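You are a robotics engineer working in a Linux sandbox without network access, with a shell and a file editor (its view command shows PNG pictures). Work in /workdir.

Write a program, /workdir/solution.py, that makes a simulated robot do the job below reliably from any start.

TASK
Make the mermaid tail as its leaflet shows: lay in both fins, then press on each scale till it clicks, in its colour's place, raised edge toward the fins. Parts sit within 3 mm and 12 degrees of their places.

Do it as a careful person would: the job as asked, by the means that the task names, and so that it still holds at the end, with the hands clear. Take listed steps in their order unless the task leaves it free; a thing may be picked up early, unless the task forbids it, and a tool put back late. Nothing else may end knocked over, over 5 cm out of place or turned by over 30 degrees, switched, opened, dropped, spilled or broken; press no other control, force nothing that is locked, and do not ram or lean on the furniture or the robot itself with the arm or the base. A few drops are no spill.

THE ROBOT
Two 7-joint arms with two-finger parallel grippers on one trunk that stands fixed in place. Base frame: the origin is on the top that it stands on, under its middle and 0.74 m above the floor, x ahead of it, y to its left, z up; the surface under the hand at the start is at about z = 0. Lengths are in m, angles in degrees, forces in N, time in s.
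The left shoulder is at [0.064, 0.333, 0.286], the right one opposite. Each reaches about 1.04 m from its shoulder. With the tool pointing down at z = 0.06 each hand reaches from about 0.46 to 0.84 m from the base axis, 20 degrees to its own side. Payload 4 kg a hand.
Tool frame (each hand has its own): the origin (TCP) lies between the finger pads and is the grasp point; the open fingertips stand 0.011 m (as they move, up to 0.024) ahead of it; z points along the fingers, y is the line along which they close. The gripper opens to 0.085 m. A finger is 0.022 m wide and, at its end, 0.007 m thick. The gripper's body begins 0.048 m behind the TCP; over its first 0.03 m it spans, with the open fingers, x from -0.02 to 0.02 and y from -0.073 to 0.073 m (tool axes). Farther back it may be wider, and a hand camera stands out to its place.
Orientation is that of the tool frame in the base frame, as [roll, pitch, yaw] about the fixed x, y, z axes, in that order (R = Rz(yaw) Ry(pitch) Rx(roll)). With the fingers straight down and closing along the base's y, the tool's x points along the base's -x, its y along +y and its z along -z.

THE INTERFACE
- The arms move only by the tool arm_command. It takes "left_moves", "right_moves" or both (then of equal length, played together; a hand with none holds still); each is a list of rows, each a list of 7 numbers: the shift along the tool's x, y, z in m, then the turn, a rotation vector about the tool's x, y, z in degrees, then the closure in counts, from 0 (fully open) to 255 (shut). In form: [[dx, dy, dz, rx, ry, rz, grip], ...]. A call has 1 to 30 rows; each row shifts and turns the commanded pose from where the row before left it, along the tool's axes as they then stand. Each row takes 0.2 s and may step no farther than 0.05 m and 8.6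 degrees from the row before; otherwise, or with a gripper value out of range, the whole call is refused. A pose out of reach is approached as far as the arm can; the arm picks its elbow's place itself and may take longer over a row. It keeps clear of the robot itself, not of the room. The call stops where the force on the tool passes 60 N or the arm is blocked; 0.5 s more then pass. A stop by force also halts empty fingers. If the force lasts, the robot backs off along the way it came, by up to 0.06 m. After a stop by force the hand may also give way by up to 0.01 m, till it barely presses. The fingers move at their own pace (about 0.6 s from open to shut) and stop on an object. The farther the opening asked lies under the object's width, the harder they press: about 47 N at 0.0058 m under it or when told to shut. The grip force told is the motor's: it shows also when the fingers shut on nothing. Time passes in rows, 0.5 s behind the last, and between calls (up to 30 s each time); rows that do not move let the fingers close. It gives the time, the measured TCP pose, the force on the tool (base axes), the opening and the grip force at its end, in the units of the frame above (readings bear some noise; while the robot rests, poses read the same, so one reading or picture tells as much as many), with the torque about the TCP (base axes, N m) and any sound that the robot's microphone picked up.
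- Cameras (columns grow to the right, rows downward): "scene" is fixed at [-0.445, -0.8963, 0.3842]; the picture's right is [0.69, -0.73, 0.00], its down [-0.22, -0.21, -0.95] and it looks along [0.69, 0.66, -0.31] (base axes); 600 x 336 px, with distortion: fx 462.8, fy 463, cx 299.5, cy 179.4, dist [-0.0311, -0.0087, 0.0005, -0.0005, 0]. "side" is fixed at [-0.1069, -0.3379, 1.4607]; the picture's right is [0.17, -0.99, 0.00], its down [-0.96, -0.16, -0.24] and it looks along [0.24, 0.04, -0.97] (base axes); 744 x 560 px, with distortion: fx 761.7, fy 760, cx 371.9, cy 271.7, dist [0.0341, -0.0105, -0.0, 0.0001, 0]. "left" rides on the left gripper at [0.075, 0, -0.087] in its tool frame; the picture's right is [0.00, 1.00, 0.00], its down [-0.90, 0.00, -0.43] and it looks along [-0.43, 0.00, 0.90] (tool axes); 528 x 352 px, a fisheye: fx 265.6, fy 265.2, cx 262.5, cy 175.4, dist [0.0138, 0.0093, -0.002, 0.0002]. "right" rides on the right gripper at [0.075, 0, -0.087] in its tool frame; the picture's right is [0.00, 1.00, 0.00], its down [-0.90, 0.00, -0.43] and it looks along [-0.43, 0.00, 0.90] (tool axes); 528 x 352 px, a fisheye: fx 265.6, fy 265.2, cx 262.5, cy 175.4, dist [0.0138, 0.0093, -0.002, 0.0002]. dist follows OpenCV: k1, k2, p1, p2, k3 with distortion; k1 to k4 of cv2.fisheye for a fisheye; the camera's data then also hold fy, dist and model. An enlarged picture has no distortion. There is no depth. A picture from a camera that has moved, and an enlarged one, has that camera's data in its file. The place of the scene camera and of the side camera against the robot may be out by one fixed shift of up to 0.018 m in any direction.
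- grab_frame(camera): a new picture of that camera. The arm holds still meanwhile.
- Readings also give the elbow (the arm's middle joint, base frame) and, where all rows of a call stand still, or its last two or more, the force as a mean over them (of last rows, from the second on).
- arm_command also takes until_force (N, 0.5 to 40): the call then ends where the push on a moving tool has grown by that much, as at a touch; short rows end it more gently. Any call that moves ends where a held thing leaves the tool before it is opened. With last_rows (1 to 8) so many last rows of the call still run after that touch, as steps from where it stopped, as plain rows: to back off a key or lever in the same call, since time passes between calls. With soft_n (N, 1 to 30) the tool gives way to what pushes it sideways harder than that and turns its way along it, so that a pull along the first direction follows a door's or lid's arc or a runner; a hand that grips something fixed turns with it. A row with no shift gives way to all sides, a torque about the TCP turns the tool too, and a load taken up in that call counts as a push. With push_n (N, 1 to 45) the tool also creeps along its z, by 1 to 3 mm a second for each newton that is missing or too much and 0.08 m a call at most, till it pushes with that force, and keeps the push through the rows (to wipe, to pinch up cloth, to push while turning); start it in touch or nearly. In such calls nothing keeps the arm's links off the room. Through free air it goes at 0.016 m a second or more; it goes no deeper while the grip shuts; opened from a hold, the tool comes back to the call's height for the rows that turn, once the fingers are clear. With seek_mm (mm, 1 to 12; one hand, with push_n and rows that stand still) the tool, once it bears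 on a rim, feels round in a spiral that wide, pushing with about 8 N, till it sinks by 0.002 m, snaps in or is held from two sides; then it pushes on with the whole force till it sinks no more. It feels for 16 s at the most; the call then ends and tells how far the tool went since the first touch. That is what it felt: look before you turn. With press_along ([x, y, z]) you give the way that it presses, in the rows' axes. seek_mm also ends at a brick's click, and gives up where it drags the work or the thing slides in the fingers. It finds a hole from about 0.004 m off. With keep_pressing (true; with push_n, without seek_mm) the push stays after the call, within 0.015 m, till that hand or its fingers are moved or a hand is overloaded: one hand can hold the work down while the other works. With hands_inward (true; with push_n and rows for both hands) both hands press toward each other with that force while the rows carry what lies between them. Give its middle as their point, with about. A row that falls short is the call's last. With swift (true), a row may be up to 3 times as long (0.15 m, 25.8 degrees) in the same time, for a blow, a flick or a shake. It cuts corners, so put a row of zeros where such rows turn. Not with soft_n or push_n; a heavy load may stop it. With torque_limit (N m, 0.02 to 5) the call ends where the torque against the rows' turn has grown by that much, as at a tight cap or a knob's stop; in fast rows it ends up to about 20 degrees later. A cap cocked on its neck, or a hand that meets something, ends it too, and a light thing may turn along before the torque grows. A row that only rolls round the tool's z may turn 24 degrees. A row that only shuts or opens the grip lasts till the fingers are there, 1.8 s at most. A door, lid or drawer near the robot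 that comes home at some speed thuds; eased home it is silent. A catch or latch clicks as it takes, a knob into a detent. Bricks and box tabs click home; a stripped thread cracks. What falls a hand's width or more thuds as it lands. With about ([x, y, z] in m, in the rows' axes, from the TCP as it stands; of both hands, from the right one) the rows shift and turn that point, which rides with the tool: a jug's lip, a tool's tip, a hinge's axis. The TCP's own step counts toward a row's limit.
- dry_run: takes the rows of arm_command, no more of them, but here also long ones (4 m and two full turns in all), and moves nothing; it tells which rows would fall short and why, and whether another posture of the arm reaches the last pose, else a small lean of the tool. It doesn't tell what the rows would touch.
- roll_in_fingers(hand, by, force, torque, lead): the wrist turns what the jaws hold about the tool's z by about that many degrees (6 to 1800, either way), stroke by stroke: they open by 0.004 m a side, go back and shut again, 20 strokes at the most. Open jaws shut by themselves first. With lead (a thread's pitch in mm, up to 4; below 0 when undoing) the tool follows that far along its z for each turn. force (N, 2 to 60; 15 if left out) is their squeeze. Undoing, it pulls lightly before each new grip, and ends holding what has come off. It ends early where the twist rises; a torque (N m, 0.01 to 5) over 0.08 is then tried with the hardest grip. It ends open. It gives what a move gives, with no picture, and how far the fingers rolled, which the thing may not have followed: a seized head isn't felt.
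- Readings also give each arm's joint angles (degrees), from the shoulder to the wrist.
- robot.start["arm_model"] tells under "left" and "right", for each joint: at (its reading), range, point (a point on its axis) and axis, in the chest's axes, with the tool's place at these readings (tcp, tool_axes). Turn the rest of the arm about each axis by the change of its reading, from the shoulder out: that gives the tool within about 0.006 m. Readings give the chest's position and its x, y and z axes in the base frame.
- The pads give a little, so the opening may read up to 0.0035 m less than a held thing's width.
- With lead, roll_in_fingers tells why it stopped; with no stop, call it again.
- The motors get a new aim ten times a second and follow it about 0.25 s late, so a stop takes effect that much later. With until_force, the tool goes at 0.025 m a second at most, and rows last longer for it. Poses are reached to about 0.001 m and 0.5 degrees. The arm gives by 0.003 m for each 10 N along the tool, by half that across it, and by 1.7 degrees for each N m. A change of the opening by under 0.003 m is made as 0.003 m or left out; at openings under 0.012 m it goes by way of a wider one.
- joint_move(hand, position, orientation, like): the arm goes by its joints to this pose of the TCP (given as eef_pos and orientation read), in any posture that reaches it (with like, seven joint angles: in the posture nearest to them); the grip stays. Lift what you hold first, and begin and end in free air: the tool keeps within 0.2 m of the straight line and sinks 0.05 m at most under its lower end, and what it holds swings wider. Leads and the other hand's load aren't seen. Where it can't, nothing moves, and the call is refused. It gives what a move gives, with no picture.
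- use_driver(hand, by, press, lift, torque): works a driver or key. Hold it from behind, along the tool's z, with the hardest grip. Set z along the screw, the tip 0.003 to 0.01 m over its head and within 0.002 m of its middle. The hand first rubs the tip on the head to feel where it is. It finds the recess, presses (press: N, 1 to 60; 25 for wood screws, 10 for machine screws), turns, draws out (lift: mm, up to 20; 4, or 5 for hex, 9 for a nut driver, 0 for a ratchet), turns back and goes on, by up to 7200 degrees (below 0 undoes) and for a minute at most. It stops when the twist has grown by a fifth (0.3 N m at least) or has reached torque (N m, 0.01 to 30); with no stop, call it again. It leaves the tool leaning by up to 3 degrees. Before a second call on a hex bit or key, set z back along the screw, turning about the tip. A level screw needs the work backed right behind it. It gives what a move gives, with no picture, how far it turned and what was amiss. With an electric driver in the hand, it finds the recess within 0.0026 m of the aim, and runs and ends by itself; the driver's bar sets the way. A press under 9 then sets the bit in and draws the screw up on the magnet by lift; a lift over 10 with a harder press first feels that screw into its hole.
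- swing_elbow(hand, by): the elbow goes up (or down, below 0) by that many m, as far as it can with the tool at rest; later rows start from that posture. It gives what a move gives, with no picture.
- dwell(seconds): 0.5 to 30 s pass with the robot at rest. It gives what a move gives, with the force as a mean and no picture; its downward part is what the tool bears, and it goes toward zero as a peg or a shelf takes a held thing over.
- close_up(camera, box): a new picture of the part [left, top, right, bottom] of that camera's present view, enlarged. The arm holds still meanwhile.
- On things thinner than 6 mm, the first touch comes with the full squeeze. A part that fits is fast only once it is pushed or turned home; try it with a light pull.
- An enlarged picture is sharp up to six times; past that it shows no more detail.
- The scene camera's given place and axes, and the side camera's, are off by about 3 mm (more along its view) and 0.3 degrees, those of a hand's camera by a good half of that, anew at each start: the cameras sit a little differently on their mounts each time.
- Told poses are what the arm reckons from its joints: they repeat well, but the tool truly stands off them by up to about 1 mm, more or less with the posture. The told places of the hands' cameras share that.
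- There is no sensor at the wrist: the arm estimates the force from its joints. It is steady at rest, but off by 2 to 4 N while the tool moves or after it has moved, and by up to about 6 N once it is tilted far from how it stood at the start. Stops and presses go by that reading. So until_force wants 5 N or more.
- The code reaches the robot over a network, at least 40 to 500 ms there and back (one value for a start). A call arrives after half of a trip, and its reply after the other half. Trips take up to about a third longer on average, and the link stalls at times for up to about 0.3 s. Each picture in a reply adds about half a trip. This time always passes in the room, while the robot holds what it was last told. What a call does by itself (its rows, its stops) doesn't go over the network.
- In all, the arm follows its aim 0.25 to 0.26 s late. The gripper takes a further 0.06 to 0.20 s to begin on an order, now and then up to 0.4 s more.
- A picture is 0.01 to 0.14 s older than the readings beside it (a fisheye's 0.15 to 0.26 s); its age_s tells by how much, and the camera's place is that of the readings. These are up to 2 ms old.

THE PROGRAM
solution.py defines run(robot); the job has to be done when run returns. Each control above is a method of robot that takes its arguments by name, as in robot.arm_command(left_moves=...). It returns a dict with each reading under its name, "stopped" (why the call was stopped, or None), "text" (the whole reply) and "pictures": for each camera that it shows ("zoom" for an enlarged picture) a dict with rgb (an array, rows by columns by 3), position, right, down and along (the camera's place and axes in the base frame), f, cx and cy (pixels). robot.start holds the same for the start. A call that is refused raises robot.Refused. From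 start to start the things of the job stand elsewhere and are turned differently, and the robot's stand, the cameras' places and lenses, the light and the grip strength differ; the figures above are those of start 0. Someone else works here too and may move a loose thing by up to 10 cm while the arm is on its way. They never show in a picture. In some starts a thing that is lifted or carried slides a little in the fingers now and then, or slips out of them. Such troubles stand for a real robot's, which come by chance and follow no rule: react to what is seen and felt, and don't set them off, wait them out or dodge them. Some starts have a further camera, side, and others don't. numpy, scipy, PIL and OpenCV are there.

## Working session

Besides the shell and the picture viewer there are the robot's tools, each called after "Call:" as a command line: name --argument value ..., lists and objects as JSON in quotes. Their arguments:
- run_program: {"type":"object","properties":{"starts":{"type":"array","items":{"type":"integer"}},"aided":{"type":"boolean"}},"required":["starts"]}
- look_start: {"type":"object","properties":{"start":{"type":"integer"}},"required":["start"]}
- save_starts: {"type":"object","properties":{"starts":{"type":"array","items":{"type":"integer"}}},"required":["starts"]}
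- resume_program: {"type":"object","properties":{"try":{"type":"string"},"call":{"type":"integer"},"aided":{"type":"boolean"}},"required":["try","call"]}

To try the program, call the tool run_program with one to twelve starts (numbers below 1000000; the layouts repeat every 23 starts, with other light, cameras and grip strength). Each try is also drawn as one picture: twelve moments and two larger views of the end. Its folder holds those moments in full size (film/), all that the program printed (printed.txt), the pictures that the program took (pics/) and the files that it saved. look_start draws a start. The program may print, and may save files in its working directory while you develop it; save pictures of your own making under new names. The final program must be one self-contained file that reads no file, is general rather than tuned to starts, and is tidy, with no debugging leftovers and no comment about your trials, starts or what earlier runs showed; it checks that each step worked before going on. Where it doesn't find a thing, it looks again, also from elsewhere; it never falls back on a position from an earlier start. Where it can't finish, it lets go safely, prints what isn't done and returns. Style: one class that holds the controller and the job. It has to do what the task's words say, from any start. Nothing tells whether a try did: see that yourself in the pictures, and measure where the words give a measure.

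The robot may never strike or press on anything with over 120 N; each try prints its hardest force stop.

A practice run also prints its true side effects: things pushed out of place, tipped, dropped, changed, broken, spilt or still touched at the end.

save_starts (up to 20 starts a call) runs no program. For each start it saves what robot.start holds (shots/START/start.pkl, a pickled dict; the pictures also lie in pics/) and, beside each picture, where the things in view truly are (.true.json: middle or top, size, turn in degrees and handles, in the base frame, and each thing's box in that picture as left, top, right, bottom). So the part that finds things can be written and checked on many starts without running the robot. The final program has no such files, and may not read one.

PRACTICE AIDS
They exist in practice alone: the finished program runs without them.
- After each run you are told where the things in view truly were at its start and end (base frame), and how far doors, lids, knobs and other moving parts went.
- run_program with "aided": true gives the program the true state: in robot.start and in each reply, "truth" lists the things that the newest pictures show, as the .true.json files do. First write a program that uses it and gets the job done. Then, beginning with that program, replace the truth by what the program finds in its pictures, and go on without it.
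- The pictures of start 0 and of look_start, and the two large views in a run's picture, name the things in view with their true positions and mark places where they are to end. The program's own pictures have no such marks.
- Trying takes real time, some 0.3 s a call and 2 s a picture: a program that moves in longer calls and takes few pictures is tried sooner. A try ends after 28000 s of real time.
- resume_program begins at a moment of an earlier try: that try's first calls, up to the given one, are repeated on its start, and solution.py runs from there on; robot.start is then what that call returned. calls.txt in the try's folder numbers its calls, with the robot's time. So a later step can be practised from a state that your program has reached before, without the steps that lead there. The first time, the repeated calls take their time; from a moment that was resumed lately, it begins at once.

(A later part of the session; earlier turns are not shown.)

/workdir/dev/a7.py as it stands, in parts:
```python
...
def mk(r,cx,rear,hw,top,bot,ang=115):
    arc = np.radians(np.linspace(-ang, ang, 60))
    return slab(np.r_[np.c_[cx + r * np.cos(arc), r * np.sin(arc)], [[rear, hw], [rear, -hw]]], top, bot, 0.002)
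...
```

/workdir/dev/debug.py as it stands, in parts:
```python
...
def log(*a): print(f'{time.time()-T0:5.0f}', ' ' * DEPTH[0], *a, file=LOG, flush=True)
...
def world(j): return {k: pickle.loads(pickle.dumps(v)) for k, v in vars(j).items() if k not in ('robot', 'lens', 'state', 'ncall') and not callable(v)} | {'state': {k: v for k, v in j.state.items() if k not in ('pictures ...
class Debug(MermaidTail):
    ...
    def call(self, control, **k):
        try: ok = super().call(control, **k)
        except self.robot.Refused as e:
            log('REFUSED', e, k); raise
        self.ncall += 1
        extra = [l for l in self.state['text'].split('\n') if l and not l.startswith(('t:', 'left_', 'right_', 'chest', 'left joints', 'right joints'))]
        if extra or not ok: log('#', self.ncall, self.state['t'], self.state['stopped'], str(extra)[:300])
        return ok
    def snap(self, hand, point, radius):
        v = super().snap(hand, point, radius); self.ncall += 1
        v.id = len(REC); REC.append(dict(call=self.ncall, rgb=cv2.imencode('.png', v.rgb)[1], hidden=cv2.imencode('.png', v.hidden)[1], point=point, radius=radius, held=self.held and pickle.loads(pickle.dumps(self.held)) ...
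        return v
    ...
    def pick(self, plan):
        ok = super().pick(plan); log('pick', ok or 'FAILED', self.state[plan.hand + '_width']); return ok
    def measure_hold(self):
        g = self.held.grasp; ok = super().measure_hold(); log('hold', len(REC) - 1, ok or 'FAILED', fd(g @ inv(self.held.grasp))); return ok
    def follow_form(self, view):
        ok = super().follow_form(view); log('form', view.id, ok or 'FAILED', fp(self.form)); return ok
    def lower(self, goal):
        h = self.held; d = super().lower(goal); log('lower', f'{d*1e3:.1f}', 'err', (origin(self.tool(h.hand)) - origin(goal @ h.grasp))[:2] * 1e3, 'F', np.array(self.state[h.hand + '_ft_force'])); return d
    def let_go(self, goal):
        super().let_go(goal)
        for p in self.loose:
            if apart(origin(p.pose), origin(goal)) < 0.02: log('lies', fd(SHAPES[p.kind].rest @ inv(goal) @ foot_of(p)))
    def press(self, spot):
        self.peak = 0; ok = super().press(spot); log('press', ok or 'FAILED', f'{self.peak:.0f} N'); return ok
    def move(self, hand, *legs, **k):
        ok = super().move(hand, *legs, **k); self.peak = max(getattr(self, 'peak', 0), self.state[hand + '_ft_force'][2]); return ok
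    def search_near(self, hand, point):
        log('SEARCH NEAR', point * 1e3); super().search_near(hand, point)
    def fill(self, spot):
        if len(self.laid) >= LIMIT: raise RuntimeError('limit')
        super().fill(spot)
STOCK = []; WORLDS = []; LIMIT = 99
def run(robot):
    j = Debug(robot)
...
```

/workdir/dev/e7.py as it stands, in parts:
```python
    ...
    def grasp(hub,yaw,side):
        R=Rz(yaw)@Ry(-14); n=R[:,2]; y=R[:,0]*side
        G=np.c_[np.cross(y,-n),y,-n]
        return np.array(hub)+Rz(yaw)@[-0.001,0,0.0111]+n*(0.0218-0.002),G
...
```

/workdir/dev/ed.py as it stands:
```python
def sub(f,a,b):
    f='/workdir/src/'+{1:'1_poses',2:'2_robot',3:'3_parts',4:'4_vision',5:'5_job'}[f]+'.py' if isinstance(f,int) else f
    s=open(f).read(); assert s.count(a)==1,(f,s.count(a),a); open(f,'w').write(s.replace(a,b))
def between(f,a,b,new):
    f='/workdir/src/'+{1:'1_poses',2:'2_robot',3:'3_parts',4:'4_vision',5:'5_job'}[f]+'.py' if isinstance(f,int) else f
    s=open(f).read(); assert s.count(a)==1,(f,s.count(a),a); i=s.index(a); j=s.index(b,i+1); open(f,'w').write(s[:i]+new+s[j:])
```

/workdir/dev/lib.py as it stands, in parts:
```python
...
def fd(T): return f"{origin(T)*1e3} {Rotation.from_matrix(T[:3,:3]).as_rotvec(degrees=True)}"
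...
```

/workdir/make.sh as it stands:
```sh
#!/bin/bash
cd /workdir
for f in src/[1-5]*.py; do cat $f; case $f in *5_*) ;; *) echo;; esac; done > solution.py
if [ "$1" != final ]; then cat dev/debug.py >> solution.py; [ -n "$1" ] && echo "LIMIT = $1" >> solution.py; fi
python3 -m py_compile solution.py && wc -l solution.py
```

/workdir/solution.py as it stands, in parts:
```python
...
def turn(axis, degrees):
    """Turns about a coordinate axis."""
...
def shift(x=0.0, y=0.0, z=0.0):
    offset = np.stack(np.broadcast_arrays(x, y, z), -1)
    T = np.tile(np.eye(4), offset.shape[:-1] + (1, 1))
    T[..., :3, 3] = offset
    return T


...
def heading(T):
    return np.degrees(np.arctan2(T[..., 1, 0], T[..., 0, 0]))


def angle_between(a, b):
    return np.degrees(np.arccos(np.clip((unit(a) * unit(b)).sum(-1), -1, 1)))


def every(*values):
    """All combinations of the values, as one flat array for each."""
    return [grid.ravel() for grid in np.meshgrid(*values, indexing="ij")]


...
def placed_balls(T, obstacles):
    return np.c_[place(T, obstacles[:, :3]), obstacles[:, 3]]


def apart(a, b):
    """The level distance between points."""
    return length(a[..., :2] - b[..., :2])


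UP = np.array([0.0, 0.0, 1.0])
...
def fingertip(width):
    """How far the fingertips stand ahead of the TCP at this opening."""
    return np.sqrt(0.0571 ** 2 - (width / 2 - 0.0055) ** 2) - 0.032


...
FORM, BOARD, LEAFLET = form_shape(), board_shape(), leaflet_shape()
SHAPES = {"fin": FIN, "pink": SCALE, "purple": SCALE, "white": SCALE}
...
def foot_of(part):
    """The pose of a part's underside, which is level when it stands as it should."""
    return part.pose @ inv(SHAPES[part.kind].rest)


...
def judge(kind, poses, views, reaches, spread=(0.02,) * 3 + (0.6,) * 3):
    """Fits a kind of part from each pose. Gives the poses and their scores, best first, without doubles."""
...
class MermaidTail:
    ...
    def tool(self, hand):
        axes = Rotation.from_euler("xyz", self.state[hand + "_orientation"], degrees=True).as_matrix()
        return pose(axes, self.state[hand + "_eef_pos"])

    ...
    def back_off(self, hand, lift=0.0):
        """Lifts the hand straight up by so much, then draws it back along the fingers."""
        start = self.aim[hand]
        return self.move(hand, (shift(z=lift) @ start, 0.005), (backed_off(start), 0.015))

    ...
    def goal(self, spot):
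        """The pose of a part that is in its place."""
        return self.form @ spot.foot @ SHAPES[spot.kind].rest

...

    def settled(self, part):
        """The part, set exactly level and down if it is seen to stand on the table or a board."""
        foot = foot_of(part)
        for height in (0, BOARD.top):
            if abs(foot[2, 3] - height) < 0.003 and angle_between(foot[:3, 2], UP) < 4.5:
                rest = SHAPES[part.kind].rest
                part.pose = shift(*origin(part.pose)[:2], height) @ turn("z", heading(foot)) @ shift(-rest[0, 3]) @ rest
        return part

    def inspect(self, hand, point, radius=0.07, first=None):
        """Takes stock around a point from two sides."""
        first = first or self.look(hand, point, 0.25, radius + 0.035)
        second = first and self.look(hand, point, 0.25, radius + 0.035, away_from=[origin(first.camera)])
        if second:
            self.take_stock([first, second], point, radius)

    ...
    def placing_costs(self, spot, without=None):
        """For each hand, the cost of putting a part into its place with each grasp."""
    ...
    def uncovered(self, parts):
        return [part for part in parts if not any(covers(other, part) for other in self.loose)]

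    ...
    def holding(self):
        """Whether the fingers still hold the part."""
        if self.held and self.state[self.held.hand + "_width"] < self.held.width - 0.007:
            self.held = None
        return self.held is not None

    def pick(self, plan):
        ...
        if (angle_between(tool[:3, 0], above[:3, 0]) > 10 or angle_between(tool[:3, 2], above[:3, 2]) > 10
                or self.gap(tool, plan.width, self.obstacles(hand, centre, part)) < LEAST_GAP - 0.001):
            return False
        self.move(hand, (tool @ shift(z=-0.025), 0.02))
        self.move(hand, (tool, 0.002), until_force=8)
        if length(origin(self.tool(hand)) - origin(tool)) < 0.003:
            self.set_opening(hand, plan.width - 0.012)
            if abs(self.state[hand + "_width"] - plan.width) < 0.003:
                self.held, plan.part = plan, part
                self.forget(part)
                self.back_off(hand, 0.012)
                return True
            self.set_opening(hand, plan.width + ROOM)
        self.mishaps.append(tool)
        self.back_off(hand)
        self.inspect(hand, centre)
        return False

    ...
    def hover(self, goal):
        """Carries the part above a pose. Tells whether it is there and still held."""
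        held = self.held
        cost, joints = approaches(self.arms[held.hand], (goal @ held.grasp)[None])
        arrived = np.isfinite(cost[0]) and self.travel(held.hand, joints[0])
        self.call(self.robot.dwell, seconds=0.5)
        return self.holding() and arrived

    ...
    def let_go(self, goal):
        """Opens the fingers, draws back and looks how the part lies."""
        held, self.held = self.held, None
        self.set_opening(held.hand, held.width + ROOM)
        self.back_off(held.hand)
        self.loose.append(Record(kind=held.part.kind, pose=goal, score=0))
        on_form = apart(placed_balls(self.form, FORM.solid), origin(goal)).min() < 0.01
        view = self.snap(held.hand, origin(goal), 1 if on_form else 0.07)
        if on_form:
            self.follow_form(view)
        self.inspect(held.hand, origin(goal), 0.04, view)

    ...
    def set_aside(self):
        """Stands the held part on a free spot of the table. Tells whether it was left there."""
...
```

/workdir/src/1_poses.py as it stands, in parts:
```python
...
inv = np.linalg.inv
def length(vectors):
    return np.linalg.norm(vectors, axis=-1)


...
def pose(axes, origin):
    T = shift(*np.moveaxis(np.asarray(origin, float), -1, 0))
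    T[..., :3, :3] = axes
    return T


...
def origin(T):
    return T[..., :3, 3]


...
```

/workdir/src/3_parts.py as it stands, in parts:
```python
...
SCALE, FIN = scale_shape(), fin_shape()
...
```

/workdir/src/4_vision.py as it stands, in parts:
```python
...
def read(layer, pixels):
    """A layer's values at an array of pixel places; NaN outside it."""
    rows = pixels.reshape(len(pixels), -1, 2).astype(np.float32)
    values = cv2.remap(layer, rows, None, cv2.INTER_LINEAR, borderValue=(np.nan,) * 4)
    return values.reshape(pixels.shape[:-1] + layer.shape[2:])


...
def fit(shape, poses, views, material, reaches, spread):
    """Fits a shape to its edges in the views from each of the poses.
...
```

```bash
cd /workdir/dev && python3 - <<'E' | sed 's/  */ /g'
src=open('a7.py').read().split('def mk(')[0]
exec(src)
for v,T,k,n in H:
    q=fit(SCALE,T[None],[v],k,[0.004,0.003,0.002,0.001,0.0007,0.0007],[0.003,0.003,0.003,0.1,1e-6,1e-6]); P=q.poses[0]
    c=origin(v.camera); far=length(origin(P)-c)/length(origin(T)-c)
    T2=pose(T[:3,:3],c+(origin(T)-c)*1.022)
    r=fit(SCALE,T2[None],[v],k,[0.004,0.003,0.002,0.001,0.0007,0.0007],[0.003,0.003,1e-6,0.1,1e-6,1e-6]); 
    print(n,v.hand[0],k,'%.3f'%far,fd(inv(T)@P),'%.2f'%q.support[0],'| locked',fd(inv(T2)@r.poses[0]),'%.2f'%r.support[0])
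E
```

```text
0:70 r purple 1.022 [ 1.01 -1.44 -2.68] [-0.01 0. 0. ] 0.91 | locked [ 1.03 0.35 -0. ] [0.17 0. 0. ] 0.91
0:93 r purple 1.007 [ 0.9 -0.84 -0.66] [1.7 0. 0. ] 0.76 | locked [ 0.94 -0.18 0. ] [-0.48 0. 0. ] 0.74
0:109 r white 1.014 [ 0.23 -1.44 -1.42] [1.16 0. 0. ] 0.84 | locked [ 0.27 -0.5 0. ] [0.17 0. 0. ] 0.86
0:115 r white 1.010 [ 0.6 -0.63 -1.27] [0.26 0. 0. ] 0.85 | locked [ 0.74 0.27 -0. ] [-1.05 0. 0. ] 0.84
0:121 r white 1.016 [ 0.67 -0.74 -2.08] [0.9 0. 0. ] 0.86 | locked [0.7 0.68 0. ] [0.4 0. 0. ] 0.82
2:71 l purple 1.020 [-0.23 1.3 -2.24] [-0.44 0. -0. ] 0.94 | locked [-0.19 -0.29 0. ] [-0.27 0. -0. ] 0.92
2:77 l white 1.005 [-0.35 -0.39 -1.06] [-1.12 0. 0. ] 0.85 | locked [-0.37 -1.32 0. ] [0.49 0. 0. ] 0.89
2:83 r white 1.014 [ 0.59 -1.45 -1.24] [0.81 0. 0. ] 0.88 | locked [ 0.63 -0.48 -0. ] [-0.61 0. 0. ] 0.84
2:95 r white 1.018 [ 0.54 -0.97 -2.21] [0.61 0. 0. ] 0.87 | locked [0.57 0.61 0. ] [0.4 0. 0. ] 0.89
3:67 r purple 1.018 [ 0.85 -1.38 -1.95] [0.31 0. 0. ] 0.95 | locked [0.88 0.08 0. ] [-0.23 0. 0. ] 0.92
3:73 r white 1.002 [ 0.5 1.11 -0.91] [-0.99 -0. 0. ] 0.87 | locked [ 0.66 1.36 -0. ] [-1.59 0. 0. ] 0.75
3:79 r white 1.008 [ 0.65 -0.34 -1.1 ] [1.21 0. 0. ] 0.86 | locked [0.74 0.59 0. ] [-0.32 0. 0. ] 0.79
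3:96 r white 1.006 [ 0.56 0.11 -1.12] [1. 0. 0.] 0.76 | locked [ 0.67 1. -0. ] [-0.35 0. 0. ] 0.80
3:113 r white 1.004 [ 0.5 -0.29 -0.36] [0.91 0. 0. ] 0.71 | locked [ 0.66 0.04 -0. ] [-1.15 0. 0. ] 0.67
3:121 r white 0.995 [0.6 1.23 0.12] [0.11 0. 0. ] 0.85 | locked [ 0.62 1.15 -0.01] [-2.58 -0. -0. ] 0.81
```

```bash
cd /workdir/dev && python3 - <<'E'
from ed import *
between(5,'    def settled(','    def inspect(','''    def on_form(self, point):
        return apart(placed_balls(self.form, FORM.solid), point).min() < 0.004

    def settled(self, part):
        """The part, set exactly level and down if it is seen to stand on the table, a board or the form."""
        foot, rest = foot_of(part), SHAPES[part.kind].rest
        on_board = any(apart(placed_balls(board, BOARD.solid), origin(foot)).min() < 0.004 for board in self.boards)
        height = FORM.top if self.on_form(origin(foot)) else BOARD.top if on_board else 0
        if abs(foot[2, 3] - height) < 0.003 and angle_between(foot[:3, 2], UP) < 4.5:
            part.pose = shift(*origin(part.pose)[:2], height) @ turn("z", heading(foot)) @ shift(-rest[0, 3]) @ rest
        return part

''')
sub(5,'''        on_form = apart(placed_balls(self.form, FORM.solid), origin(goal)).min() < 0.01
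''','''        on_form = self.on_form(origin(goal))
''')
sub(5,'''                self.held, plan.part = plan, part
''','''                plan.grasp = plan.grasp @ shift(z=(inv(tool) @ self.tool(hand))[2, 3])
                self.held, plan.part = plan, part
''')
between(5,'    def measure_hold(','    def follow_form(','''    def measure_hold(self):
        """Finds how the part really sits in the fingers. Tells whether it could be made out."""
        held, kind = self.held, self.held.part.kind
        view = self.snap(held.hand, origin(self.tool(held.hand) @ inv(held.grasp)), length(SHAPES[kind].outline).max() + 0.012)
        expected = view.tool @ inv(held.grasp)
        give = 1e-6 if abs(held.grasp[0, 1]) > 0.99 else 0.05  # the pads square up a scale that is held by its straight end
        reaches, spread = [0.004, 0.003, 0.002, 0.001, 0.001], [0.003] * 3 + [0.1, give, give]
        poses, scores = judge(kind, expected[None], [view], reaches, spread)
        if scores[0] < 0.7:
            x, z, lean = every([-0.006, 0, 0.006], [0, 0.004], [-40, -20, 0, 20, 40])
            slid = shift(x, 0, z + fingertip(held.width)) @ turn("y", lean) @ shift(z=-fingertip(held.width))
            poses, scores = judge(kind, view.tool @ slid @ inv(held.grasp), [view], [0.006] + reaches, spread)
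        if scores[0] < 0.6:
            return False
        # One picture tells the distance poorly, so only a clear change of it is believed.
        rise, ray = (inv(expected) @ poses[0])[2, 3], origin(view.camera) - origin(poses[0])
        doubt = np.clip(rise, -0.004, 0.002) if abs(rise + 0.001) < 0.003 else -0.001
        held.grasp = inv(shift(*(-ray * doubt / (ray @ expected[:3, 2]))) @ poses[0]) @ view.tool
        return True

''')
sub(5,'doubt = np.clip(rise, -0.004, 0.002) if','doubt = rise if')
E
cat > probe.py <<'E'

class Probe(Debug):
    def fill(self, spot):
        n=[s is spot for s in FORM.places].index(True)
        if n not in (2,6,18): return
        for _ in range(4):
            plan=self.plan(self.uncovered([p for p in self.loose if p.kind==spot.kind]), self.placing_costs(spot), True)
            if not plan: log('no plan'); return
            if not self.pick(plan): continue
            if not plan.direct or not self.holding():
                self.holding() and self.set_aside(); continue
            held=self.held; hand=held.hand
            for axis in (0,1):
                if not self.hover(self.goal(spot)): return
                self.follow_form(self.snap(hand, origin(self.goal(spot)), 1)); self.measure_hold()
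                F=self.form@spot.foot; tool=self.goal(spot)@held.grasp
                self.move(hand,(shift(z=0.018)@tool,0.015),(shift(z=0.009)@tool,0.004))
                res=[]
                for sign in (1,-1):
                    for k in ((0,0.7,1.4,2.1,2.8) if sign>0 else (0.7,1.4,2.1,2.8)):
                        t=shift(*(F[:3,axis]*sign*k/1e3))@tool
                        self.move(hand,(shift(z=0.009)@t,0.004)); e=F[:3,:3].T@(origin(self.tool(hand))-origin(tool))*1e3
                        self.move(hand,(shift(z=-0.001)@t,0.001),until_force=7)
                        o=F[:3,:3].T@(origin(self.tool(hand))-origin(tool))*1e3
                        res.append((sign*k,*e[:2],*o))
                        self.move(hand,(shift(z=0.009)@t,0.004))
                        if o[2]>4.5 and k>1 or not self.holding(): break
                log('PROBE',n,hand,f"closing {heading(held.grasp @ turn('z', 90)):.0f} axis {axis}",' '.join('(%.1f,%.1f>%.1f,%.1f:%.1f)'%r[1:] for r in sorted(res)))
                self.back_off(hand,0.012)
                if not self.holding(): return
            self.set_aside(); return
def run(robot):
    j = Probe(robot)
    try: j.run()
    except Exception: log(traceback.format_exc()); print('CRASH', traceback.format_exc()[-600:])
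    pickle.dump(dict(views=REC, stock=STOCK, worlds=WORLDS, end=world(j)), open('rec.pkl', 'wb'))
E
cd .. && sed -i "s/if extra or not ok: log('#', self.ncall, self.state\['t'\], self.state\['stopped'\], str(extra)\[:300\])/extra = [l.split('; the comm')[0] for l in extra if 'as much as was asked' not in l]\n        if extra: log('#', self.ncall, self.state['t'], str(extra)[:200])/" dev/debug.py && ./make.sh && cat dev/probe.py >> solution.py
```

```text
1407 solution.py
```

Call:
run_program --starts '[1,4,5,6,18,20]'

```text
start 1: the program ran to its end; ended at 659 s after 364 calls; force stops 0; side effects: none; picture: runs/017_start1/film.png
truly, at the start (base frame, m): tail form middle [0.255, -0.255, 0.01], turned -90.0 degrees; tail fin middle [0.421, -0.152, 0.005], turned -103.0 degrees; tail fin middle [0.412, -0.346, 0.005], turned -95.0 degrees; purple tail scale middle [0.315, 0.132, 0.022], turned 176.0 degrees; pink tail scale middle [0.104, -0.595, 0.01], turned 154.0 degrees; pink tail scale middle [0.1, -0.172, 0.01], turned -114.0 degrees; purple tail scale middle [0.245, 0.104, 0.022], turned -65.0 degrees; pink tail scale middle [0.427, -0.573, 0.01], turned 27.0 degrees; white tail scale middle [0.296, -0.726, 0.01], turned 33.0 degrees; pink tail scale middle [0.183, -0.585, 0.022], turned 84.0 degrees; purple tail scale middle [0.421, -0.289, 0.01], turned -23.0 degrees; pink tail scale middle [0.267, 0.032, 0.022], turned -141.0 degrees; pink tail scale middle [0.098, 0.159, 0.01], turned 108.0 degrees; purple tail scale middle [0.359, -0.477, 0.022], turned 120.0 degrees; white tail scale middle [0.441, -0.397, 0.012], turned 60.0 degrees; pink tail scale middle [0.091, 0.006, 0.01], turned 4.0 degrees
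truly, at the end (base frame, m): tail form middle [0.255, -0.25, 0.01], turned -90.0 degrees; tail fin middle [0.421, -0.152, 0.005], turned -103.0 degrees; tail fin middle [0.412, -0.346, 0.005], turned -95.0 degrees; purple tail scale middle [0.315, 0.132, 0.022], turned 176.0 degrees; pink tail scale middle [0.104, -0.595, 0.01], turned 154.0 degrees; pink tail scale middle [0.1, -0.172, 0.01], turned -114.0 degrees; purple tail scale middle [0.245, 0.104, 0.022], turned -65.0 degrees; pink tail scale middle [0.427, -0.573, 0.01], turned 27.0 degrees; white tail scale middle [0.296, -0.726, 0.01], turned 33.0 degrees; pink tail scale middle [0.183, -0.585, 0.022], turned 84.0 degrees; purple tail scale middle [0.237, -0.289, 0.024], turned -54.0 degrees; pink tail scale middle [0.062, -0.101, 0.01], turned 179.0 degrees; pink tail scale middle [0.098, 0.159, 0.01], turned 108.0 degrees; purple tail scale middle [0.42, -0.481, 0.01], turned 60.0 degrees; white tail scale middle [0.441, -0.397, 0.012], turned 60.0 degrees; pink tail scale middle [0.091, 0.006, 0.01], turned 4.0 degrees

start 4: the program ran to its end; ended at 746 s after 414 calls; force stops 0; side effects: none; picture: runs/017_start4/film.png
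truly, at the start (base frame, m): tail form middle [0.222, 0.104, 0.01], turned -100.0 degrees; tail fin middle [0.477, 0.211, 0.005], turned -124.0 degrees; tail fin middle [0.469, -0.021, 0.005], turned -98.0 degrees; purple tail scale middle [0.476, 0.311, 0.01], turned 158.0 degrees; pink tail scale middle [0.291, -0.376, 0.01], turned -91.0 degrees; pink tail scale middle [0.143, 0.461, 0.01], turned 41.0 degrees; purple tail scale middle [0.186, 0.375, 0.011], turned -48.0 degrees; pink tail scale middle [0.499, -0.152, 0.01], turned -10.0 degrees; white tail scale middle [0.175, -0.367, 0.01], turned 117.0 degrees; pink tail scale middle [0.15, -0.194, 0.01], turned 24.0 degrees; purple tail scale middle [0.435, 0.08, 0.01], turned 75.0 degrees; pink tail scale middle [0.379, 0.489, 0.022], turned 61.0 degrees; pink tail scale middle [0.226, 0.54, 0.011], turned 37.0 degrees; purple tail scale middle [0.433, -0.233, 0.012], turned -21.0 degrees; white tail scale middle [0.388, -0.126, 0.022], turned -43.0 degrees; pink tail scale middle [0.484, 0.165, 0.011], turned -68.0 degrees
truly, at the end (base frame, m): tail form middle [0.222, 0.103, 0.01], turned -100.0 degrees; tail fin middle [0.477, 0.211, 0.005], turned -124.0 degrees; tail fin middle [0.469, -0.021, 0.005], turned -98.0 degrees; purple tail scale middle [0.476, 0.311, 0.01], turned 158.0 degrees; pink tail scale middle [0.291, -0.376, 0.01], turned -91.0 degrees; pink tail scale middle [0.143, 0.461, 0.01], turned 41.0 degrees; purple tail scale middle [0.186, 0.375, 0.011], turned -48.0 degrees; pink tail scale middle [0.502, -0.16, 0.01], turned -180.0 degrees; white tail scale middle [0.175, -0.367, 0.01], turned 117.0 degrees; pink tail scale middle [0.15, -0.194, 0.01], turned 24.0 degrees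; purple tail scale middle [0.402, 0.118, 0.01], turned 149.0 degrees; pink tail scale middle [0.379, 0.489, 0.022], turned 61.0 degrees; pink tail scale middle [0.226, 0.54, 0.011], turned 37.0 degrees; purple tail scale middle [0.433, -0.233, 0.012], turned -21.0 degrees; white tail scale middle [0.388, -0.126, 0.022], turned -43.0 degrees; pink tail scale middle [0.484, 0.165, 0.011], turned -68.0 degrees

start 5: the program ran to its end; ended at 740 s after 388 calls; force stops 0; side effects: none; picture: runs/017_start5/film.png
truly, at the start (base frame, m): tail form middle [0.314, -0.194, 0.01], turned -89.0 degrees; tail fin middle [0.477, -0.173, 0.005], turned -87.0 degrees; tail fin middle [0.46, -0.296, 0.005], turned -89.0 degrees; purple tail scale middle [0.429, 0.055, 0.01], turned 160.0 degrees; pink tail scale middle [0.454, -0.606, 0.01], turned 42.0 degrees; pink tail scale middle [0.138, -0.089, 0.01], turned 139.0 degrees; purple tail scale middle [0.136, 0.092, 0.01], turned -142.0 degrees; pink tail scale middle [0.418, -0.679, 0.01], turned -79.0 degrees; white tail scale middle [0.304, -0.7, 0.01], turned 33.0 degrees; pink tail scale middle [0.14, -0.647, 0.01], turned 43.0 degrees; purple tail scale middle [0.155, -0.205, 0.01], turned 132.0 degrees; pink tail scale middle [0.2, 0.276, 0.01], turned 121.0 degrees; pink tail scale middle [0.24, 0.126, 0.022], turned 128.0 degrees; purple tail scale middle [0.471, -0.277, 0.02], turned 51.0 degrees; white tail scale middle [0.243, -0.475, 0.022], turned 101.0 degrees; pink tail scale middle [0.421, 0.194, 0.01], turned 169.0 degrees
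truly, at the end (base frame, m): tail form middle [0.314, -0.193, 0.01], turned -89.0 degrees; tail fin middle [0.477, -0.173, 0.005], turned -87.0 degrees; tail fin middle [0.46, -0.296, 0.005], turned -89.0 degrees; purple tail scale middle [0.429, 0.055, 0.01], turned 160.0 degrees; pink tail scale middle [0.454, -0.606, 0.01], turned 42.0 degrees; pink tail scale middle [0.138, -0.089, 0.01], turned 139.0 degrees; purple tail scale middle [0.139, 0.062, 0.01], turned -61.0 degrees; pink tail scale middle [0.418, -0.679, 0.01], turned -79.0 degrees; white tail scale middle [0.304, -0.7, 0.01], turned 33.0 degrees; pink tail scale middle [0.14, -0.647, 0.01], turned 43.0 degrees; purple tail scale middle [0.155, -0.205, 0.01], turned 132.0 degrees; pink tail scale middle [0.2, 0.276, 0.01], turned 121.0 degrees; pink tail scale middle [0.141, 0.16, 0.01], turned -179.0 degrees; purple tail scale middle [0.471, -0.277, 0.02], turned 51.0 degrees; white tail scale middle [0.243, -0.475, 0.022], turned 101.0 degrees; pink tail scale middle [0.421, 0.194, 0.01], turned 169.0 degrees

start 6: the program ran to its end; ended at 638 s after 389 calls; force stops 0; side effects: none; picture: runs/017_start6/film.png
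truly, at the start (base frame, m): tail form middle [0.287, 0.167, 0.01], turned -88.0 degrees; tail fin middle [0.585, 0.396, 0.005], turned -19.0 degrees; tail fin middle [0.488, -0.01, 0.005], turned -105.0 degrees; purple tail scale middle [0.454, 0.181, 0.01], turned -66.0 degrees; pink tail scale middle [0.168, -0.096, 0.01], turned -80.0 degrees; pink tail scale middle [0.585, 0.444, 0.01], turned -136.0 degrees; purple tail scale middle [0.4, 0.582, 0.012], turned 158.0 degrees; pink tail scale middle [0.241, -0.06, 0.012], turned 147.0 degrees; white tail scale middle [0.152, -0.166, 0.01], turned 92.0 degrees; pink tail scale middle [0.446, -0.297, 0.01], turned 155.0 degrees; purple tail scale middle [0.503, -0.114, 0.01], turned -175.0 degrees; pink tail scale middle [0.264, 0.625, 0.01], turned 59.0 degrees; pink tail scale middle [0.454, 0.322, 0.01], turned -53.0 degrees; purple tail scale middle [0.436, -0.201, 0.01], turned -162.0 degrees; white tail scale middle [0.141, -0.261, 0.01], turned 114.0 degrees; pink tail scale middle [0.387, 0.498, 0.022], turned -54.0 degrees
truly, at the end (base frame, m): tail form middle [0.286, 0.167, 0.01], turned -87.0 degrees; tail fin middle [0.585, 0.396, 0.005], turned -19.0 degrees; tail fin middle [0.488, -0.01, 0.005], turned -105.0 degrees; purple tail scale middle [0.46, 0.199, 0.01], turned 60.0 degrees; pink tail scale middle [0.168, -0.096, 0.01], turned -80.0 degrees; pink tail scale middle [0.585, 0.444, 0.01], turned -136.0 degrees; purple tail scale middle [0.5, 0.541, 0.01], turned -90.0 degrees; pink tail scale middle [0.241, -0.06, 0.012], turned 147.0 degrees; white tail scale middle [0.152, -0.166, 0.01], turned 92.0 degrees; pink tail scale middle [0.46, -0.319, 0.01], turned -90.0 degrees;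 purple tail scale middle [0.503, -0.114, 0.01], turned -175.0 degrees; pink tail scale middle [0.264, 0.625, 0.01], turned 59.0 degrees; pink tail scale middle [0.454, 0.322, 0.01], turned -53.0 degrees; purple tail scale middle [0.436, -0.201, 0.01], turned -162.0 degrees; white tail scale middle [0.141, -0.261, 0.01], turned 114.0 degrees; pink tail scale middle [0.387, 0.498, 0.022], turned -54.0 degrees

start 18: the program ran to its end; ended at 563 s after 311 calls; force stops 0; side effects: none; picture: runs/017_start18/film.png
truly, at the start (base frame, m): tail form middle [0.206, 0.093, 0.01], turned -95.0 degrees; tail fin middle [0.472, 0.243, 0.005], turned -111.0 degrees; tail fin middle [0.417, 0.057, 0.005], turned 132.0 degrees; purple tail scale middle [0.328, 0.568, 0.01], turned 66.0 degrees; pink tail scale middle [0.384, -0.368, 0.01], turned -122.0 degrees; pink tail scale middle [0.447, 0.101, 0.01], turned -13.0 degrees; purple tail scale middle [0.472, 0.372, 0.01], turned 126.0 degrees; pink tail scale middle [0.188, -0.378, 0.01], turned -113.0 degrees; white tail scale middle [0.296, -0.258, 0.022], turned 13.0 degrees; pink tail scale middle [0.46, -0.13, 0.01], turned -109.0 degrees; purple tail scale middle [0.139, -0.246, 0.01], turned -149.0 degrees; pink tail scale middle [0.396, 0.241, 0.01], turned -70.0 degrees; pink tail scale middle [0.161, 0.433, 0.01], turned -18.0 degrees; purple tail scale middle [0.169, -0.154, 0.01], turned 97.0 degrees; white tail scale middle [0.294, -0.369, 0.01], turned 136.0 degrees; pink tail scale middle [0.248, 0.554, 0.01], turned 9.0 degrees
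truly, at the end (base frame, m): tail form middle [0.207, 0.093, 0.01], turned -95.0 degrees; tail fin middle [0.472, 0.243, 0.005], turned -111.0 degrees; tail fin middle [0.417, 0.057, 0.005], turned 132.0 degrees; purple tail scale middle [0.328, 0.568, 0.01], turned 66.0 degrees; pink tail scale middle [0.384, -0.368, 0.01], turned -122.0 degrees; pink tail scale middle [0.26, 0.137, 0.024], turned -73.0 degrees; purple tail scale middle [0.44, 0.142, 0.01], turned -150.0 degrees; pink tail scale middle [0.188, -0.378, 0.01], turned -113.0 degrees; white tail scale middle [0.296, -0.258, 0.022], turned 13.0 degrees; pink tail scale middle [0.46, -0.13, 0.01], turned -109.0 degrees; purple tail scale middle [0.139, -0.246, 0.01], turned -149.0 degrees; pink tail scale middle [0.396, 0.241, 0.01], turned -70.0 degrees; pink tail scale middle [0.161, 0.433, 0.01], turned -18.0 degrees; purple tail scale middle [0.169, -0.154, 0.01], turned 97.0 degrees; white tail scale middle [0.294, -0.369, 0.01], turned 136.0 degrees; pink tail scale middle [0.248, 0.554, 0.01], turned 9.0 degrees

start 20: the program ran to its end; ended at 672 s after 412 calls; force stops 0; side effects: none; picture: runs/017_start20/film.png
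truly, at the start (base frame, m): tail form middle [0.234, -0.084, 0.01], turned 84.0 degrees; tail fin middle [0.453, -0.026, 0.005], turned 151.0 degrees; tail fin middle [0.466, -0.373, 0.005], turned 86.0 degrees; purple tail scale middle [0.251, 0.355, 0.01], turned -173.0 degrees; pink tail scale middle [0.49, -0.453, 0.01], turned -134.0 degrees; pink tail scale middle [0.436, -0.092, 0.01], turned -151.0 degrees; purple tail scale middle [0.389, 0.158, 0.022], turned 148.0 degrees; pink tail scale middle [0.235, -0.463, 0.022], turned 52.0 degrees; white tail scale middle [0.429, -0.359, 0.01], turned -35.0 degrees; pink tail scale middle [0.132, -0.509, 0.01], turned 69.0 degrees; purple tail scale middle [0.389, -0.461, 0.022], turned 56.0 degrees; pink tail scale middle [0.25, 0.229, 0.022], turned -67.0 degrees; pink tail scale middle [0.346, 0.372, 0.01], turned 65.0 degrees; purple tail scale middle [0.214, -0.346, 0.022], turned -113.0 degrees; white tail scale middle [0.272, -0.552, 0.012], turned -85.0 degrees; pink tail scale middle [0.473, 0.115, 0.01], turned 6.0 degrees
truly, at the end (base frame, m): tail form middle [0.234, -0.085, 0.01], turned 84.0 degrees; tail fin middle [0.453, -0.026, 0.005], turned 151.0 degrees; tail fin middle [0.466, -0.373, 0.005], turned 86.0 degrees; purple tail scale middle [0.251, 0.355, 0.01], turned -173.0 degrees; pink tail scale middle [0.49, -0.453, 0.01], turned -134.0 degrees; pink tail scale middle [0.436, -0.092, 0.01], turned -151.0 degrees; purple tail scale middle [0.389, 0.158, 0.022], turned 148.0 degrees; pink tail scale middle [0.235, -0.463, 0.022], turned 52.0 degrees; white tail scale middle [0.429, -0.359, 0.01], turned -35.0 degrees; pink tail scale middle [0.132, -0.509, 0.01], turned 69.0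 degrees; purple tail scale middle [0.389, -0.461, 0.022], turned 56.0 degrees; pink tail scale middle [0.25, 0.229, 0.022], turned -67.0 degrees; pink tail scale middle [0.346, 0.372, 0.01], turned 65.0 degrees; purple tail scale middle [0.214, -0.346, 0.022], turned -113.0 degrees; white tail scale middle [0.272, -0.552, 0.012], turned -85.0 degrees; pink tail scale middle [0.481, 0.081, 0.01], turned -120.0 degrees
```

```bash
cd /workdir; for r in runs/017*; do echo $r; grep -E "calibrated|PROBE|FAILED|no plan|REFUSED|SEARCH|#|Error" $r/log.txt | cut -c1-260 | sed 's/  */ /g'; grep stock $r/log.txt | tail -1 | grep -o "missing.*"; done
```

```text
runs/017_start1
 78 calibrated [255.0 -254.6 0.0 y-90.1 t0.0] ['[ 0.5 -0.6 -2.4] [ 0. 0.1 -0. ]', '[0.2 0.8 2.2] [-0.2 0. -0.1]'] views to 16
 106 TRAVEL FAILED left [102.8 8. -22.3 137.3 25.3 51.8 123.3] [ 52.3 43.6 0. 90. -19.8 79.4 135.6]
 106 TRAVEL FAILED left [102.8 8. -22.3 137.3 25.3 51.8 123.3] [ 49.5 28. 0. 111.1 -23.6 62.4 82.5]
 106 TRAVEL FAILED left [102.8 8. -22.3 137.3 25.3 51.8 123.3] [ 49. 36.4 0. 101. -22.3 70.9 111. ]
 106 TRAVEL FAILED left [102.8 8. -22.3 137.3 25.3 51.8 123.3] [ 57.7 48.4 0. 80.8 -16.9 86.1 158.8]
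 211 # 169 318.8 ['stopped in row 1 (left hand): the held thing left the tool']
 217 PROBE 2 left closing -180 axis 0 (-0.7,-0.1>-0.2,-0.3:0.1) (0.1,-0.3>1.2,0.3:2.1) (1.0,0.1>1.4,0.1:2.1) (1.7,-0.5>1.5,0.2:4.2) (2.9,-0.6>2.2,-0.3:-0.6)
 239 pick FAILED 0.0603
 302 PROBE 6 left closing 0 axis 0 (-2.0,-0.4>-1.4,-0.2:1.0) (-1.4,-0.2>-0.8,-0.4:1.0) (-1.1,-0.4>-0.6,-0.5:0.9) (-0.9,-0.6>0.2,-0.3:1.1) (-0.0,-0.1>0.6,-0.2:1.0) (1.0,0.0>0.9,-0.4:1.0) (1.2,0.0>1.9,-0.3:4.3) (2.1,-0.2>2.3,0.0:4.3) (2.7,-0.1>3.6,0.5:5.2)
 347 PROBE 6 left closing 0 axis 1 (0.6,-3.9>0.4,-4.1:5.1) (-0.9,-1.8>-0.3,-1.1:1.1) (-1.4,-1.5>0.2,-0.7:0.7) (-0.9,-0.5>0.7,-0.7:0.9) (0.1,-0.1>1.1,-0.3:1.1) (0.5,-0.1>0.9,-0.1:1.2) (0.6,2.0>1.2,-0.0:3.0) (0.2,3.5>0.3,3.6:5.2)
 363 REFUSED it found no way there; nothing moved {'hand': 'left', 'position': [0.00017367222384109815, -0.15349246605472439, 0.14203742245753037], 'orientation': [154.45151272368136, -12.113331204668008, 95.80987010515595], 'like': [108.46568142039246, 47.7
 363 TRAVEL FAILED left [ 75.2 32.8 -2. 104.4 -17.2 47.2 25.1] [108.5 47.8 0. 71.5 18.5 82.8 152.5]
 363 TRAVEL FAILED left [ 75.2 32.8 -2. 104.4 -17.2 47.2 25.1] [101. 48.9 -15. 71.1 27.9 85.8 145.5]
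 363 TRAVEL FAILED left [ 75.2 32.8 -2. 104.4 -17.2 47.2 25.1] [ 91.8 52.9 -35. 70.6 40.4 91.7 136.6]
 363 TRAVEL FAILED left [ 75.2 32.8 -2. 104.4 -17.2 47.2 25.1] [ 97.7 55.6 -35. 70.5 44.8 94.5 159.8]
 364 REFUSED it found no way there; nothing moved {'hand': 'left', 'position': [0.008700976957699336, -0.12656508531981334, 0.15345520048787237], 'orientation': [161.0198448580956, 19.64023037184948, 148.97145115429888], 'like': [110.72615425891365, 39.73162
 364 TRAVEL FAILED left [ 75.5 7.5 0.4 111.6 -0.2 60.8 25.5] [110.7 39.7 0. 85.2 22.8 72.9 86.7]
 417 PROBE 18 right closing 0 axis 0 (-2.2,-0.8>-2.3,-0.5:5.6) (0.0,0.2>1.3,0.1:1.2) (0.1,0.4>1.1,-0.1:1.2) (0.0,0.6>1.0,-0.2:1.1) (1.0,0.2>1.0,-0.1:1.3) (1.1,-0.1>1.6,-0.3:1.4) (2.8,-0.4>2.1,-0.1:1.2)
 441 PROBE 18 right closing 0 axis 1 (-1.3,-1.9>-1.1,-2.1:5.3) (-0.1,-1.0>1.1,-0.3:1.1) (-0.1,0.2>1.0,0.1:1.1) (0.2,0.4>1.1,0.2:1.2) (-0.3,2.2>-0.5,2.0:5.4)
missing 1
runs/017_start18
 73 calibrated [206.3 91.2 0.0 y-94.9 t0.0] ['[ 0.8 -1. 5.3] [-0. -0.2 -0.1]', '[-2.5 -0.9 2.9] [ 0.1 -0.2 -0. ]'] views to 16
 218 PROBE 2 right closing -0 axis 0 (-1.1,0.4>-1.3,0.5:5.4) (-0.8,0.5>-1.3,0.4:5.5) (0.1,0.3>0.8,-0.6:1.4) (0.1,0.5>0.7,-0.2:4.0) (0.8,1.1>0.9,-0.1:3.6) (2.3,0.6>1.8,-0.2:1.4) (4.0,0.7>4.2,0.8:5.5)
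 248 PROBE 2 right closing -0 axis 1 (-1.0,-2.4>-0.5,-2.4:5.5) (0.0,-0.6>0.6,-0.5:3.9) (0.7,-0.5>1.0,-0.6:1.3) (0.1,0.1>0.3,-0.6:4.2) (-0.1,0.8>0.6,0.6:4.6) (-0.6,1.5>-1.0,1.5:5.5)
 258 # 213 377.7 ['stopped in row 6 (right hand): the held thing left the tool']
 277 # 226 406.9 ['stopped (right hand): the held thing left the tool']
 277 TRAVEL FAILED right [ 72.7 46.9 2.1 74.9 5.2 70.9 -64.8] [ 73.7 46.2 0. 75.8 2.8 71.7 -80.1]
 287 TRAVEL FAILED left [ 67.7 18.1 -16.9 122.1 31.8 23.3 41.9] [ 83.5 49.1 0. 70.3 8.2 74.8 -92.4]
 287 pick FAILED 0.0605
 342 PROBE 18 left closing -180 axis 0 (-2.6,-0.1>-2.5,-0.2:5.7) (-0.6,-0.4>0.2,-0.3:4.1) (-0.1,0.3>0.6,-0.0:3.6) (0.6,-0.0>0.9,0.1:1.3) (0.8,-0.2>1.4,-0.2:1.6) (2.5,-0.3>1.8,-0.7:3.4) (4.1,0.7>4.0,0.6:5.5)
 370 PROBE 18 left closing -180 axis 1 (-0.3,-2.3>-0.5,-2.5:5.3) (-0.4,-1.9>0.9,-1.0:3.3) (0.3,-0.4>0.8,-0.4:1.5) (0.2,0.1>0.9,-0.1:1.6) (-0.3,1.0>0.7,-0.2:3.7) (-1.2,1.9>-1.2,1.9:5.5)
missing 2
runs/017_start20
 71 calibrated [233.7 -83.7 0.0 y83.6 t0.0] ['[-2.3 0.7 3.6] [ 0.1 0.1 -0. ]', '[ 0.2 -1.8 3.9] [ 0.1 0. -0. ]'] views to 16
 195 pick FAILED 0.0601
 245 PROBE 2 right closing 180 axis 0 (-3.3,-0.1>-3.6,-0.1:5.4) (-1.7,-0.3>0.2,0.3:1.5) (-1.4,0.3>0.6,0.4:1.3) (0.6,0.0>0.9,0.4:1.2) (-0.3,0.1>0.9,0.3:1.1) (1.5,-0.9>0.8,0.1:1.4) (2.3,-0.2>3.2,-0.5:5.6)
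 281 PROBE 2 right closing 180 axis 1 (-0.3,-2.8>-0.7,-2.3:5.3) (0.4,0.2>0.4,0.8:1.4) (0.1,-0.1>0.8,0.3:1.4) (-0.5,0.6>0.4,0.7:1.4) (-0.7,1.2>0.2,0.6:1.3) (-0.5,1.5>0.2,1.1:1.2) (-0.8,3.9>-0.2,3.1:4.7)
 352 PROBE 6 left closing -180 axis 0 (-2.5,0.0>-2.5,-0.4:5.4) (-0.3,-0.5>0.6,-0.1:3.9) (0.2,0.0>0.5,-0.1:1.0) (1.5,0.2>1.1,0.2:1.3) (2.5,0.6>1.3,0.1:1.5) (3.7,0.3>3.6,0.5:5.5)
 379 PROBE 6 left closing -180 axis 1 (-0.1,-1.9>-0.4,-1.8:5.4) (0.1,-1.5>0.9,-0.4:4.0) (-0.3,0.5>0.5,0.6:1.2) (0.5,0.4>0.3,0.7:1.5) (0.4,1.8>0.7,0.6:1.3) (0.4,2.9>0.1,3.6:5.5)
 434 PROBE 18 left closing -180 axis 0 (-2.1,-0.6>-2.3,-0.6:5.3) (0.6,-0.1>0.9,-1.1:3.9) (-0.0,0.0>1.0,0.1:3.1) (-0.2,-0.2>1.0,0.1:3.1) (-0.2,-0.2>1.4,-0.0:3.1) (1.1,-0.9>1.6,-0.2:1.3) (2.8,-0.9>1.8,-0.5:1.7)
 458 PROBE 18 left closing -180 axis 1 (-0.1,-2.2>-0.5,-2.2:5.3) (0.6,-0.5>1.2,-0.4:4.0) (-0.1,0.3>0.8,-0.1:3.7) (-0.6,0.2>-0.6,0.1:5.3) (0.0,1.1>0.9,0.7:3.7) (-1.3,3.2>-1.2,2.6:5.4)
missing 0
runs/017_start4
 80 calibrated [222.3 104.1 0.0 y-100.1 t0.0] ['[0.1 1.1 2.1] [-0. 0.2 0.1]', '[-0.7 -1. 3.5] [ 0.2 -0.1 -0.1]'] views to 16
 248 PROBE 2 right closing -0 axis 0 (-0.5,0.2>-1.1,0.3:5.7) (-0.7,-0.3>-1.2,-0.1:5.6) (-0.0,-0.3>0.7,-0.5:1.6) (-0.4,0.7>0.7,-0.0:1.6) (0.5,0.1>1.0,-0.1:1.6) (3.0,-0.1>1.8,-0.2:1.5) (3.7,0.4>4.0,0.3:5.8)
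 282 PROBE 2 right closing -0 axis 1 (0.3,-2.5>-0.0,-2.4:5.7) (0.3,-0.6>0.6,-0.3:1.7) (0.0,-0.0>0.9,-0.2:1.8) (-0.3,0.9>-1.0,0.9:5.5) (0.4,1.4>1.1,0.3:3.0) (-0.5,2.8>-0.2,3.2:5.7)
 324 pick FAILED 0.0604
 375 PROBE 6 right closing 0 axis 0 (-2.8,1.1>-2.1,0.8:5.3) (0.7,0.9>1.3,0.2:3.4) (-0.4,-0.3>0.4,-0.2:1.4) (1.6,-0.2>1.5,-0.4:1.3) (1.2,0.5>1.4,0.0:1.4) (3.0,0.5>1.9,-0.2:1.4) (3.7,0.4>2.8,-0.1:4.0)
 406 PROBE 6 right closing 0 axis 1 (0.1,-3.8>-0.2,-4.0:5.2) (0.8,-2.0>0.8,-0.7:1.1) (0.4,-1.2>0.5,-0.5:1.3) (0.7,-0.8>0.3,-0.6:1.2) (0.2,0.3>0.6,0.0:1.2) (0.4,1.3>0.6,0.1:3.5) (0.5,1.5>-0.2,1.7:5.4)
 464 PROBE 18 right closing -0 axis 0 (-1.3,0.1>-0.9,0.1:5.3) (-0.1,0.2>-0.5,0.2:5.3) (-0.3,-0.5>0.2,-0.5:4.8) (0.6,0.8>1.0,-0.2:4.4) (0.6,0.6>1.7,0.3:2.7) (2.0,0.1>1.6,-0.3:1.4) (2.8,0.6>2.4,-0.2:1.4)
 485 PROBE 18 right closing -0 axis 1 (-0.1,-1.3>-0.2,-1.6:5.2) (0.1,-1.0>0.7,-0.7:3.8) (0.4,0.2>1.4,-0.3:3.2) (-1.2,1.0>-0.7,1.0:5.2) (-0.7,0.8>-0.3,1.6:5.0)
missing 0
runs/017_start5
 72 calibrated [313.8 -193.6 -0.0 y-89.7 t0.0] ['[ 0.8 -2. 2.2] [ 0. -0.1 -0.1]', '[-0.5 1. -0.8] [-0.2 -0. 0. ]'] views to 16
 252 PROBE 2 right closing -0 axis 0 (-0.1,0.4>-0.8,-0.1:5.4) (-0.8,0.2>-1.2,0.5:5.0) (0.1,-0.1>-0.3,-0.1:5.2) (1.7,0.4>1.7,-0.6:0.9) (1.2,0.4>2.0,-0.2:3.4) (1.3,0.9>2.1,-0.2:3.0) (2.2,0.8>2.6,0.5:3.9)
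 281 PROBE 2 right closing -0 axis 1 (-0.9,-0.2>-0.6,-0.7:5.2) (0.5,-1.2>1.3,-1.1:0.9) (-0.2,-0.1>-0.0,-0.0:5.0) (0.3,0.8>0.5,1.0:5.2) (0.4,1.2>-0.1,1.3:5.3)
 364 PROBE 6 right closing -180 axis 0 (-3.9,0.3>-3.2,-0.1:5.0) (0.2,-0.3>0.8,0.3:2.9) (0.0,-0.4>0.8,0.3:0.4) (0.4,0.4>0.5,0.6:0.6) (0.7,-0.1>1.0,0.3:0.7) (2.5,-0.4>1.4,0.4:1.0) (3.9,-0.5>3.4,-0.2:4.9)
 393 PROBE 6 right closing -180 axis 1 (-0.1,-2.4>-0.7,-3.0:5.0) (0.4,-0.7>0.6,0.3:3.0) (0.3,0.3>0.8,0.6:0.7) (-0.6,0.2>0.3,0.5:0.6) (-0.4,0.4>0.1,0.5:0.6) (-0.4,3.0>-0.5,3.2:4.9)
 457 PROBE 18 right closing -0 axis 0 (-1.5,0.2>-1.5,-0.4:5.7) (-0.6,1.4>0.1,1.0:5.8) (-0.2,0.1>-0.1,0.0:5.7) (0.6,-0.2>1.7,-0.5:1.5) (0.7,0.0>1.8,-0.2:3.1) (1.7,0.6>1.8,-0.4:4.0) (2.2,0.5>1.9,-0.2:1.6)
 480 PROBE 18 right closing -0 axis 1 (-1.9,-2.1>-1.6,-2.0:5.7) (0.4,-1.3>1.5,-0.5:3.6) (-0.0,0.3>0.6,0.2:4.7) (-0.8,1.1>-0.1,0.8:5.9) (0.2,1.1>-0.2,1.3:5.5)
missing 0
runs/017_start6
 65 calibrated [287.2 166.7 0.0 y-87.9 t0.0] ['[0.3 3.2 4.4] [0. 0. 0.]', '[ 1.2 -0.8 1.3] [ 0.1 0. -0. ]'] views to 16
 217 PROBE 2 right closing -0 axis 0 (-2.4,0.4>-2.5,0.3:5.7) (-0.6,0.1>1.3,-0.3:1.4) (-0.1,-0.3>0.8,-0.6:4.1) (0.0,0.5>0.2,0.2:4.7) (1.0,0.1>1.1,-0.5:3.5) (1.9,0.5>1.8,-0.5:1.4) (3.2,0.5>2.7,0.3:4.6)
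 242 PROBE 2 right closing -0 axis 1 (-0.6,-1.3>-1.0,-1.9:5.8) (0.2,-0.8>0.9,-0.2:3.7) (-0.1,0.1>1.0,-0.0:3.7) (-1.1,1.3>-0.8,0.9:5.5) (0.3,1.4>0.2,1.0:4.7)
 316 PROBE 6 right closing -0 axis 0 (-2.3,0.5>-2.5,0.6:5.5) (0.2,-0.1>1.4,-0.1:3.1) (-0.5,-0.0>0.8,-0.2:3.4) (0.7,-0.4>0.7,-0.3:4.0) (1.5,0.2>1.4,0.0:1.5) (1.6,0.3>1.5,0.2:1.2) (3.5,0.1>1.9,-0.2:1.3)
 351 PROBE 6 right closing -0 axis 1 (0.6,-3.6>0.5,-3.5:5.4) (0.8,-1.9>0.9,-1.3:1.1) (0.7,-1.5>0.7,-1.1:1.2) (-0.1,-1.5>0.8,-0.6:1.1) (-0.2,-0.1>0.8,-0.4:1.0) (0.3,1.0>0.7,-0.1:1.2) (-0.5,1.5>-0.5,2.4:5.5)
 410 PROBE 18 left closing 180 axis 0 (-1.3,0.1>-1.5,0.2:5.8) (-0.2,0.9>0.7,-0.1:1.8) (0.3,-0.3>0.9,-0.6:1.8) (0.6,0.4>0.7,-0.4:1.6) (1.4,1.2>0.8,-0.2:1.5) (3.1,1.0>1.8,0.8:4.6)
 437 PROBE 18 left closing 180 axis 1 (-0.6,-3.8>-0.3,-2.6:1.7) (-1.0,-2.1>-0.1,-1.8:1.7) (-0.5,-1.3>0.4,-1.2:1.7) (0.1,-0.5>0.5,-0.2:1.7) (-0.2,-0.2>0.8,-0.2:1.5) (-0.7,1.2>-0.1,0.3:4.3) (-0.1,1.0>-0.2,1.5:6.0)
missing 0
```

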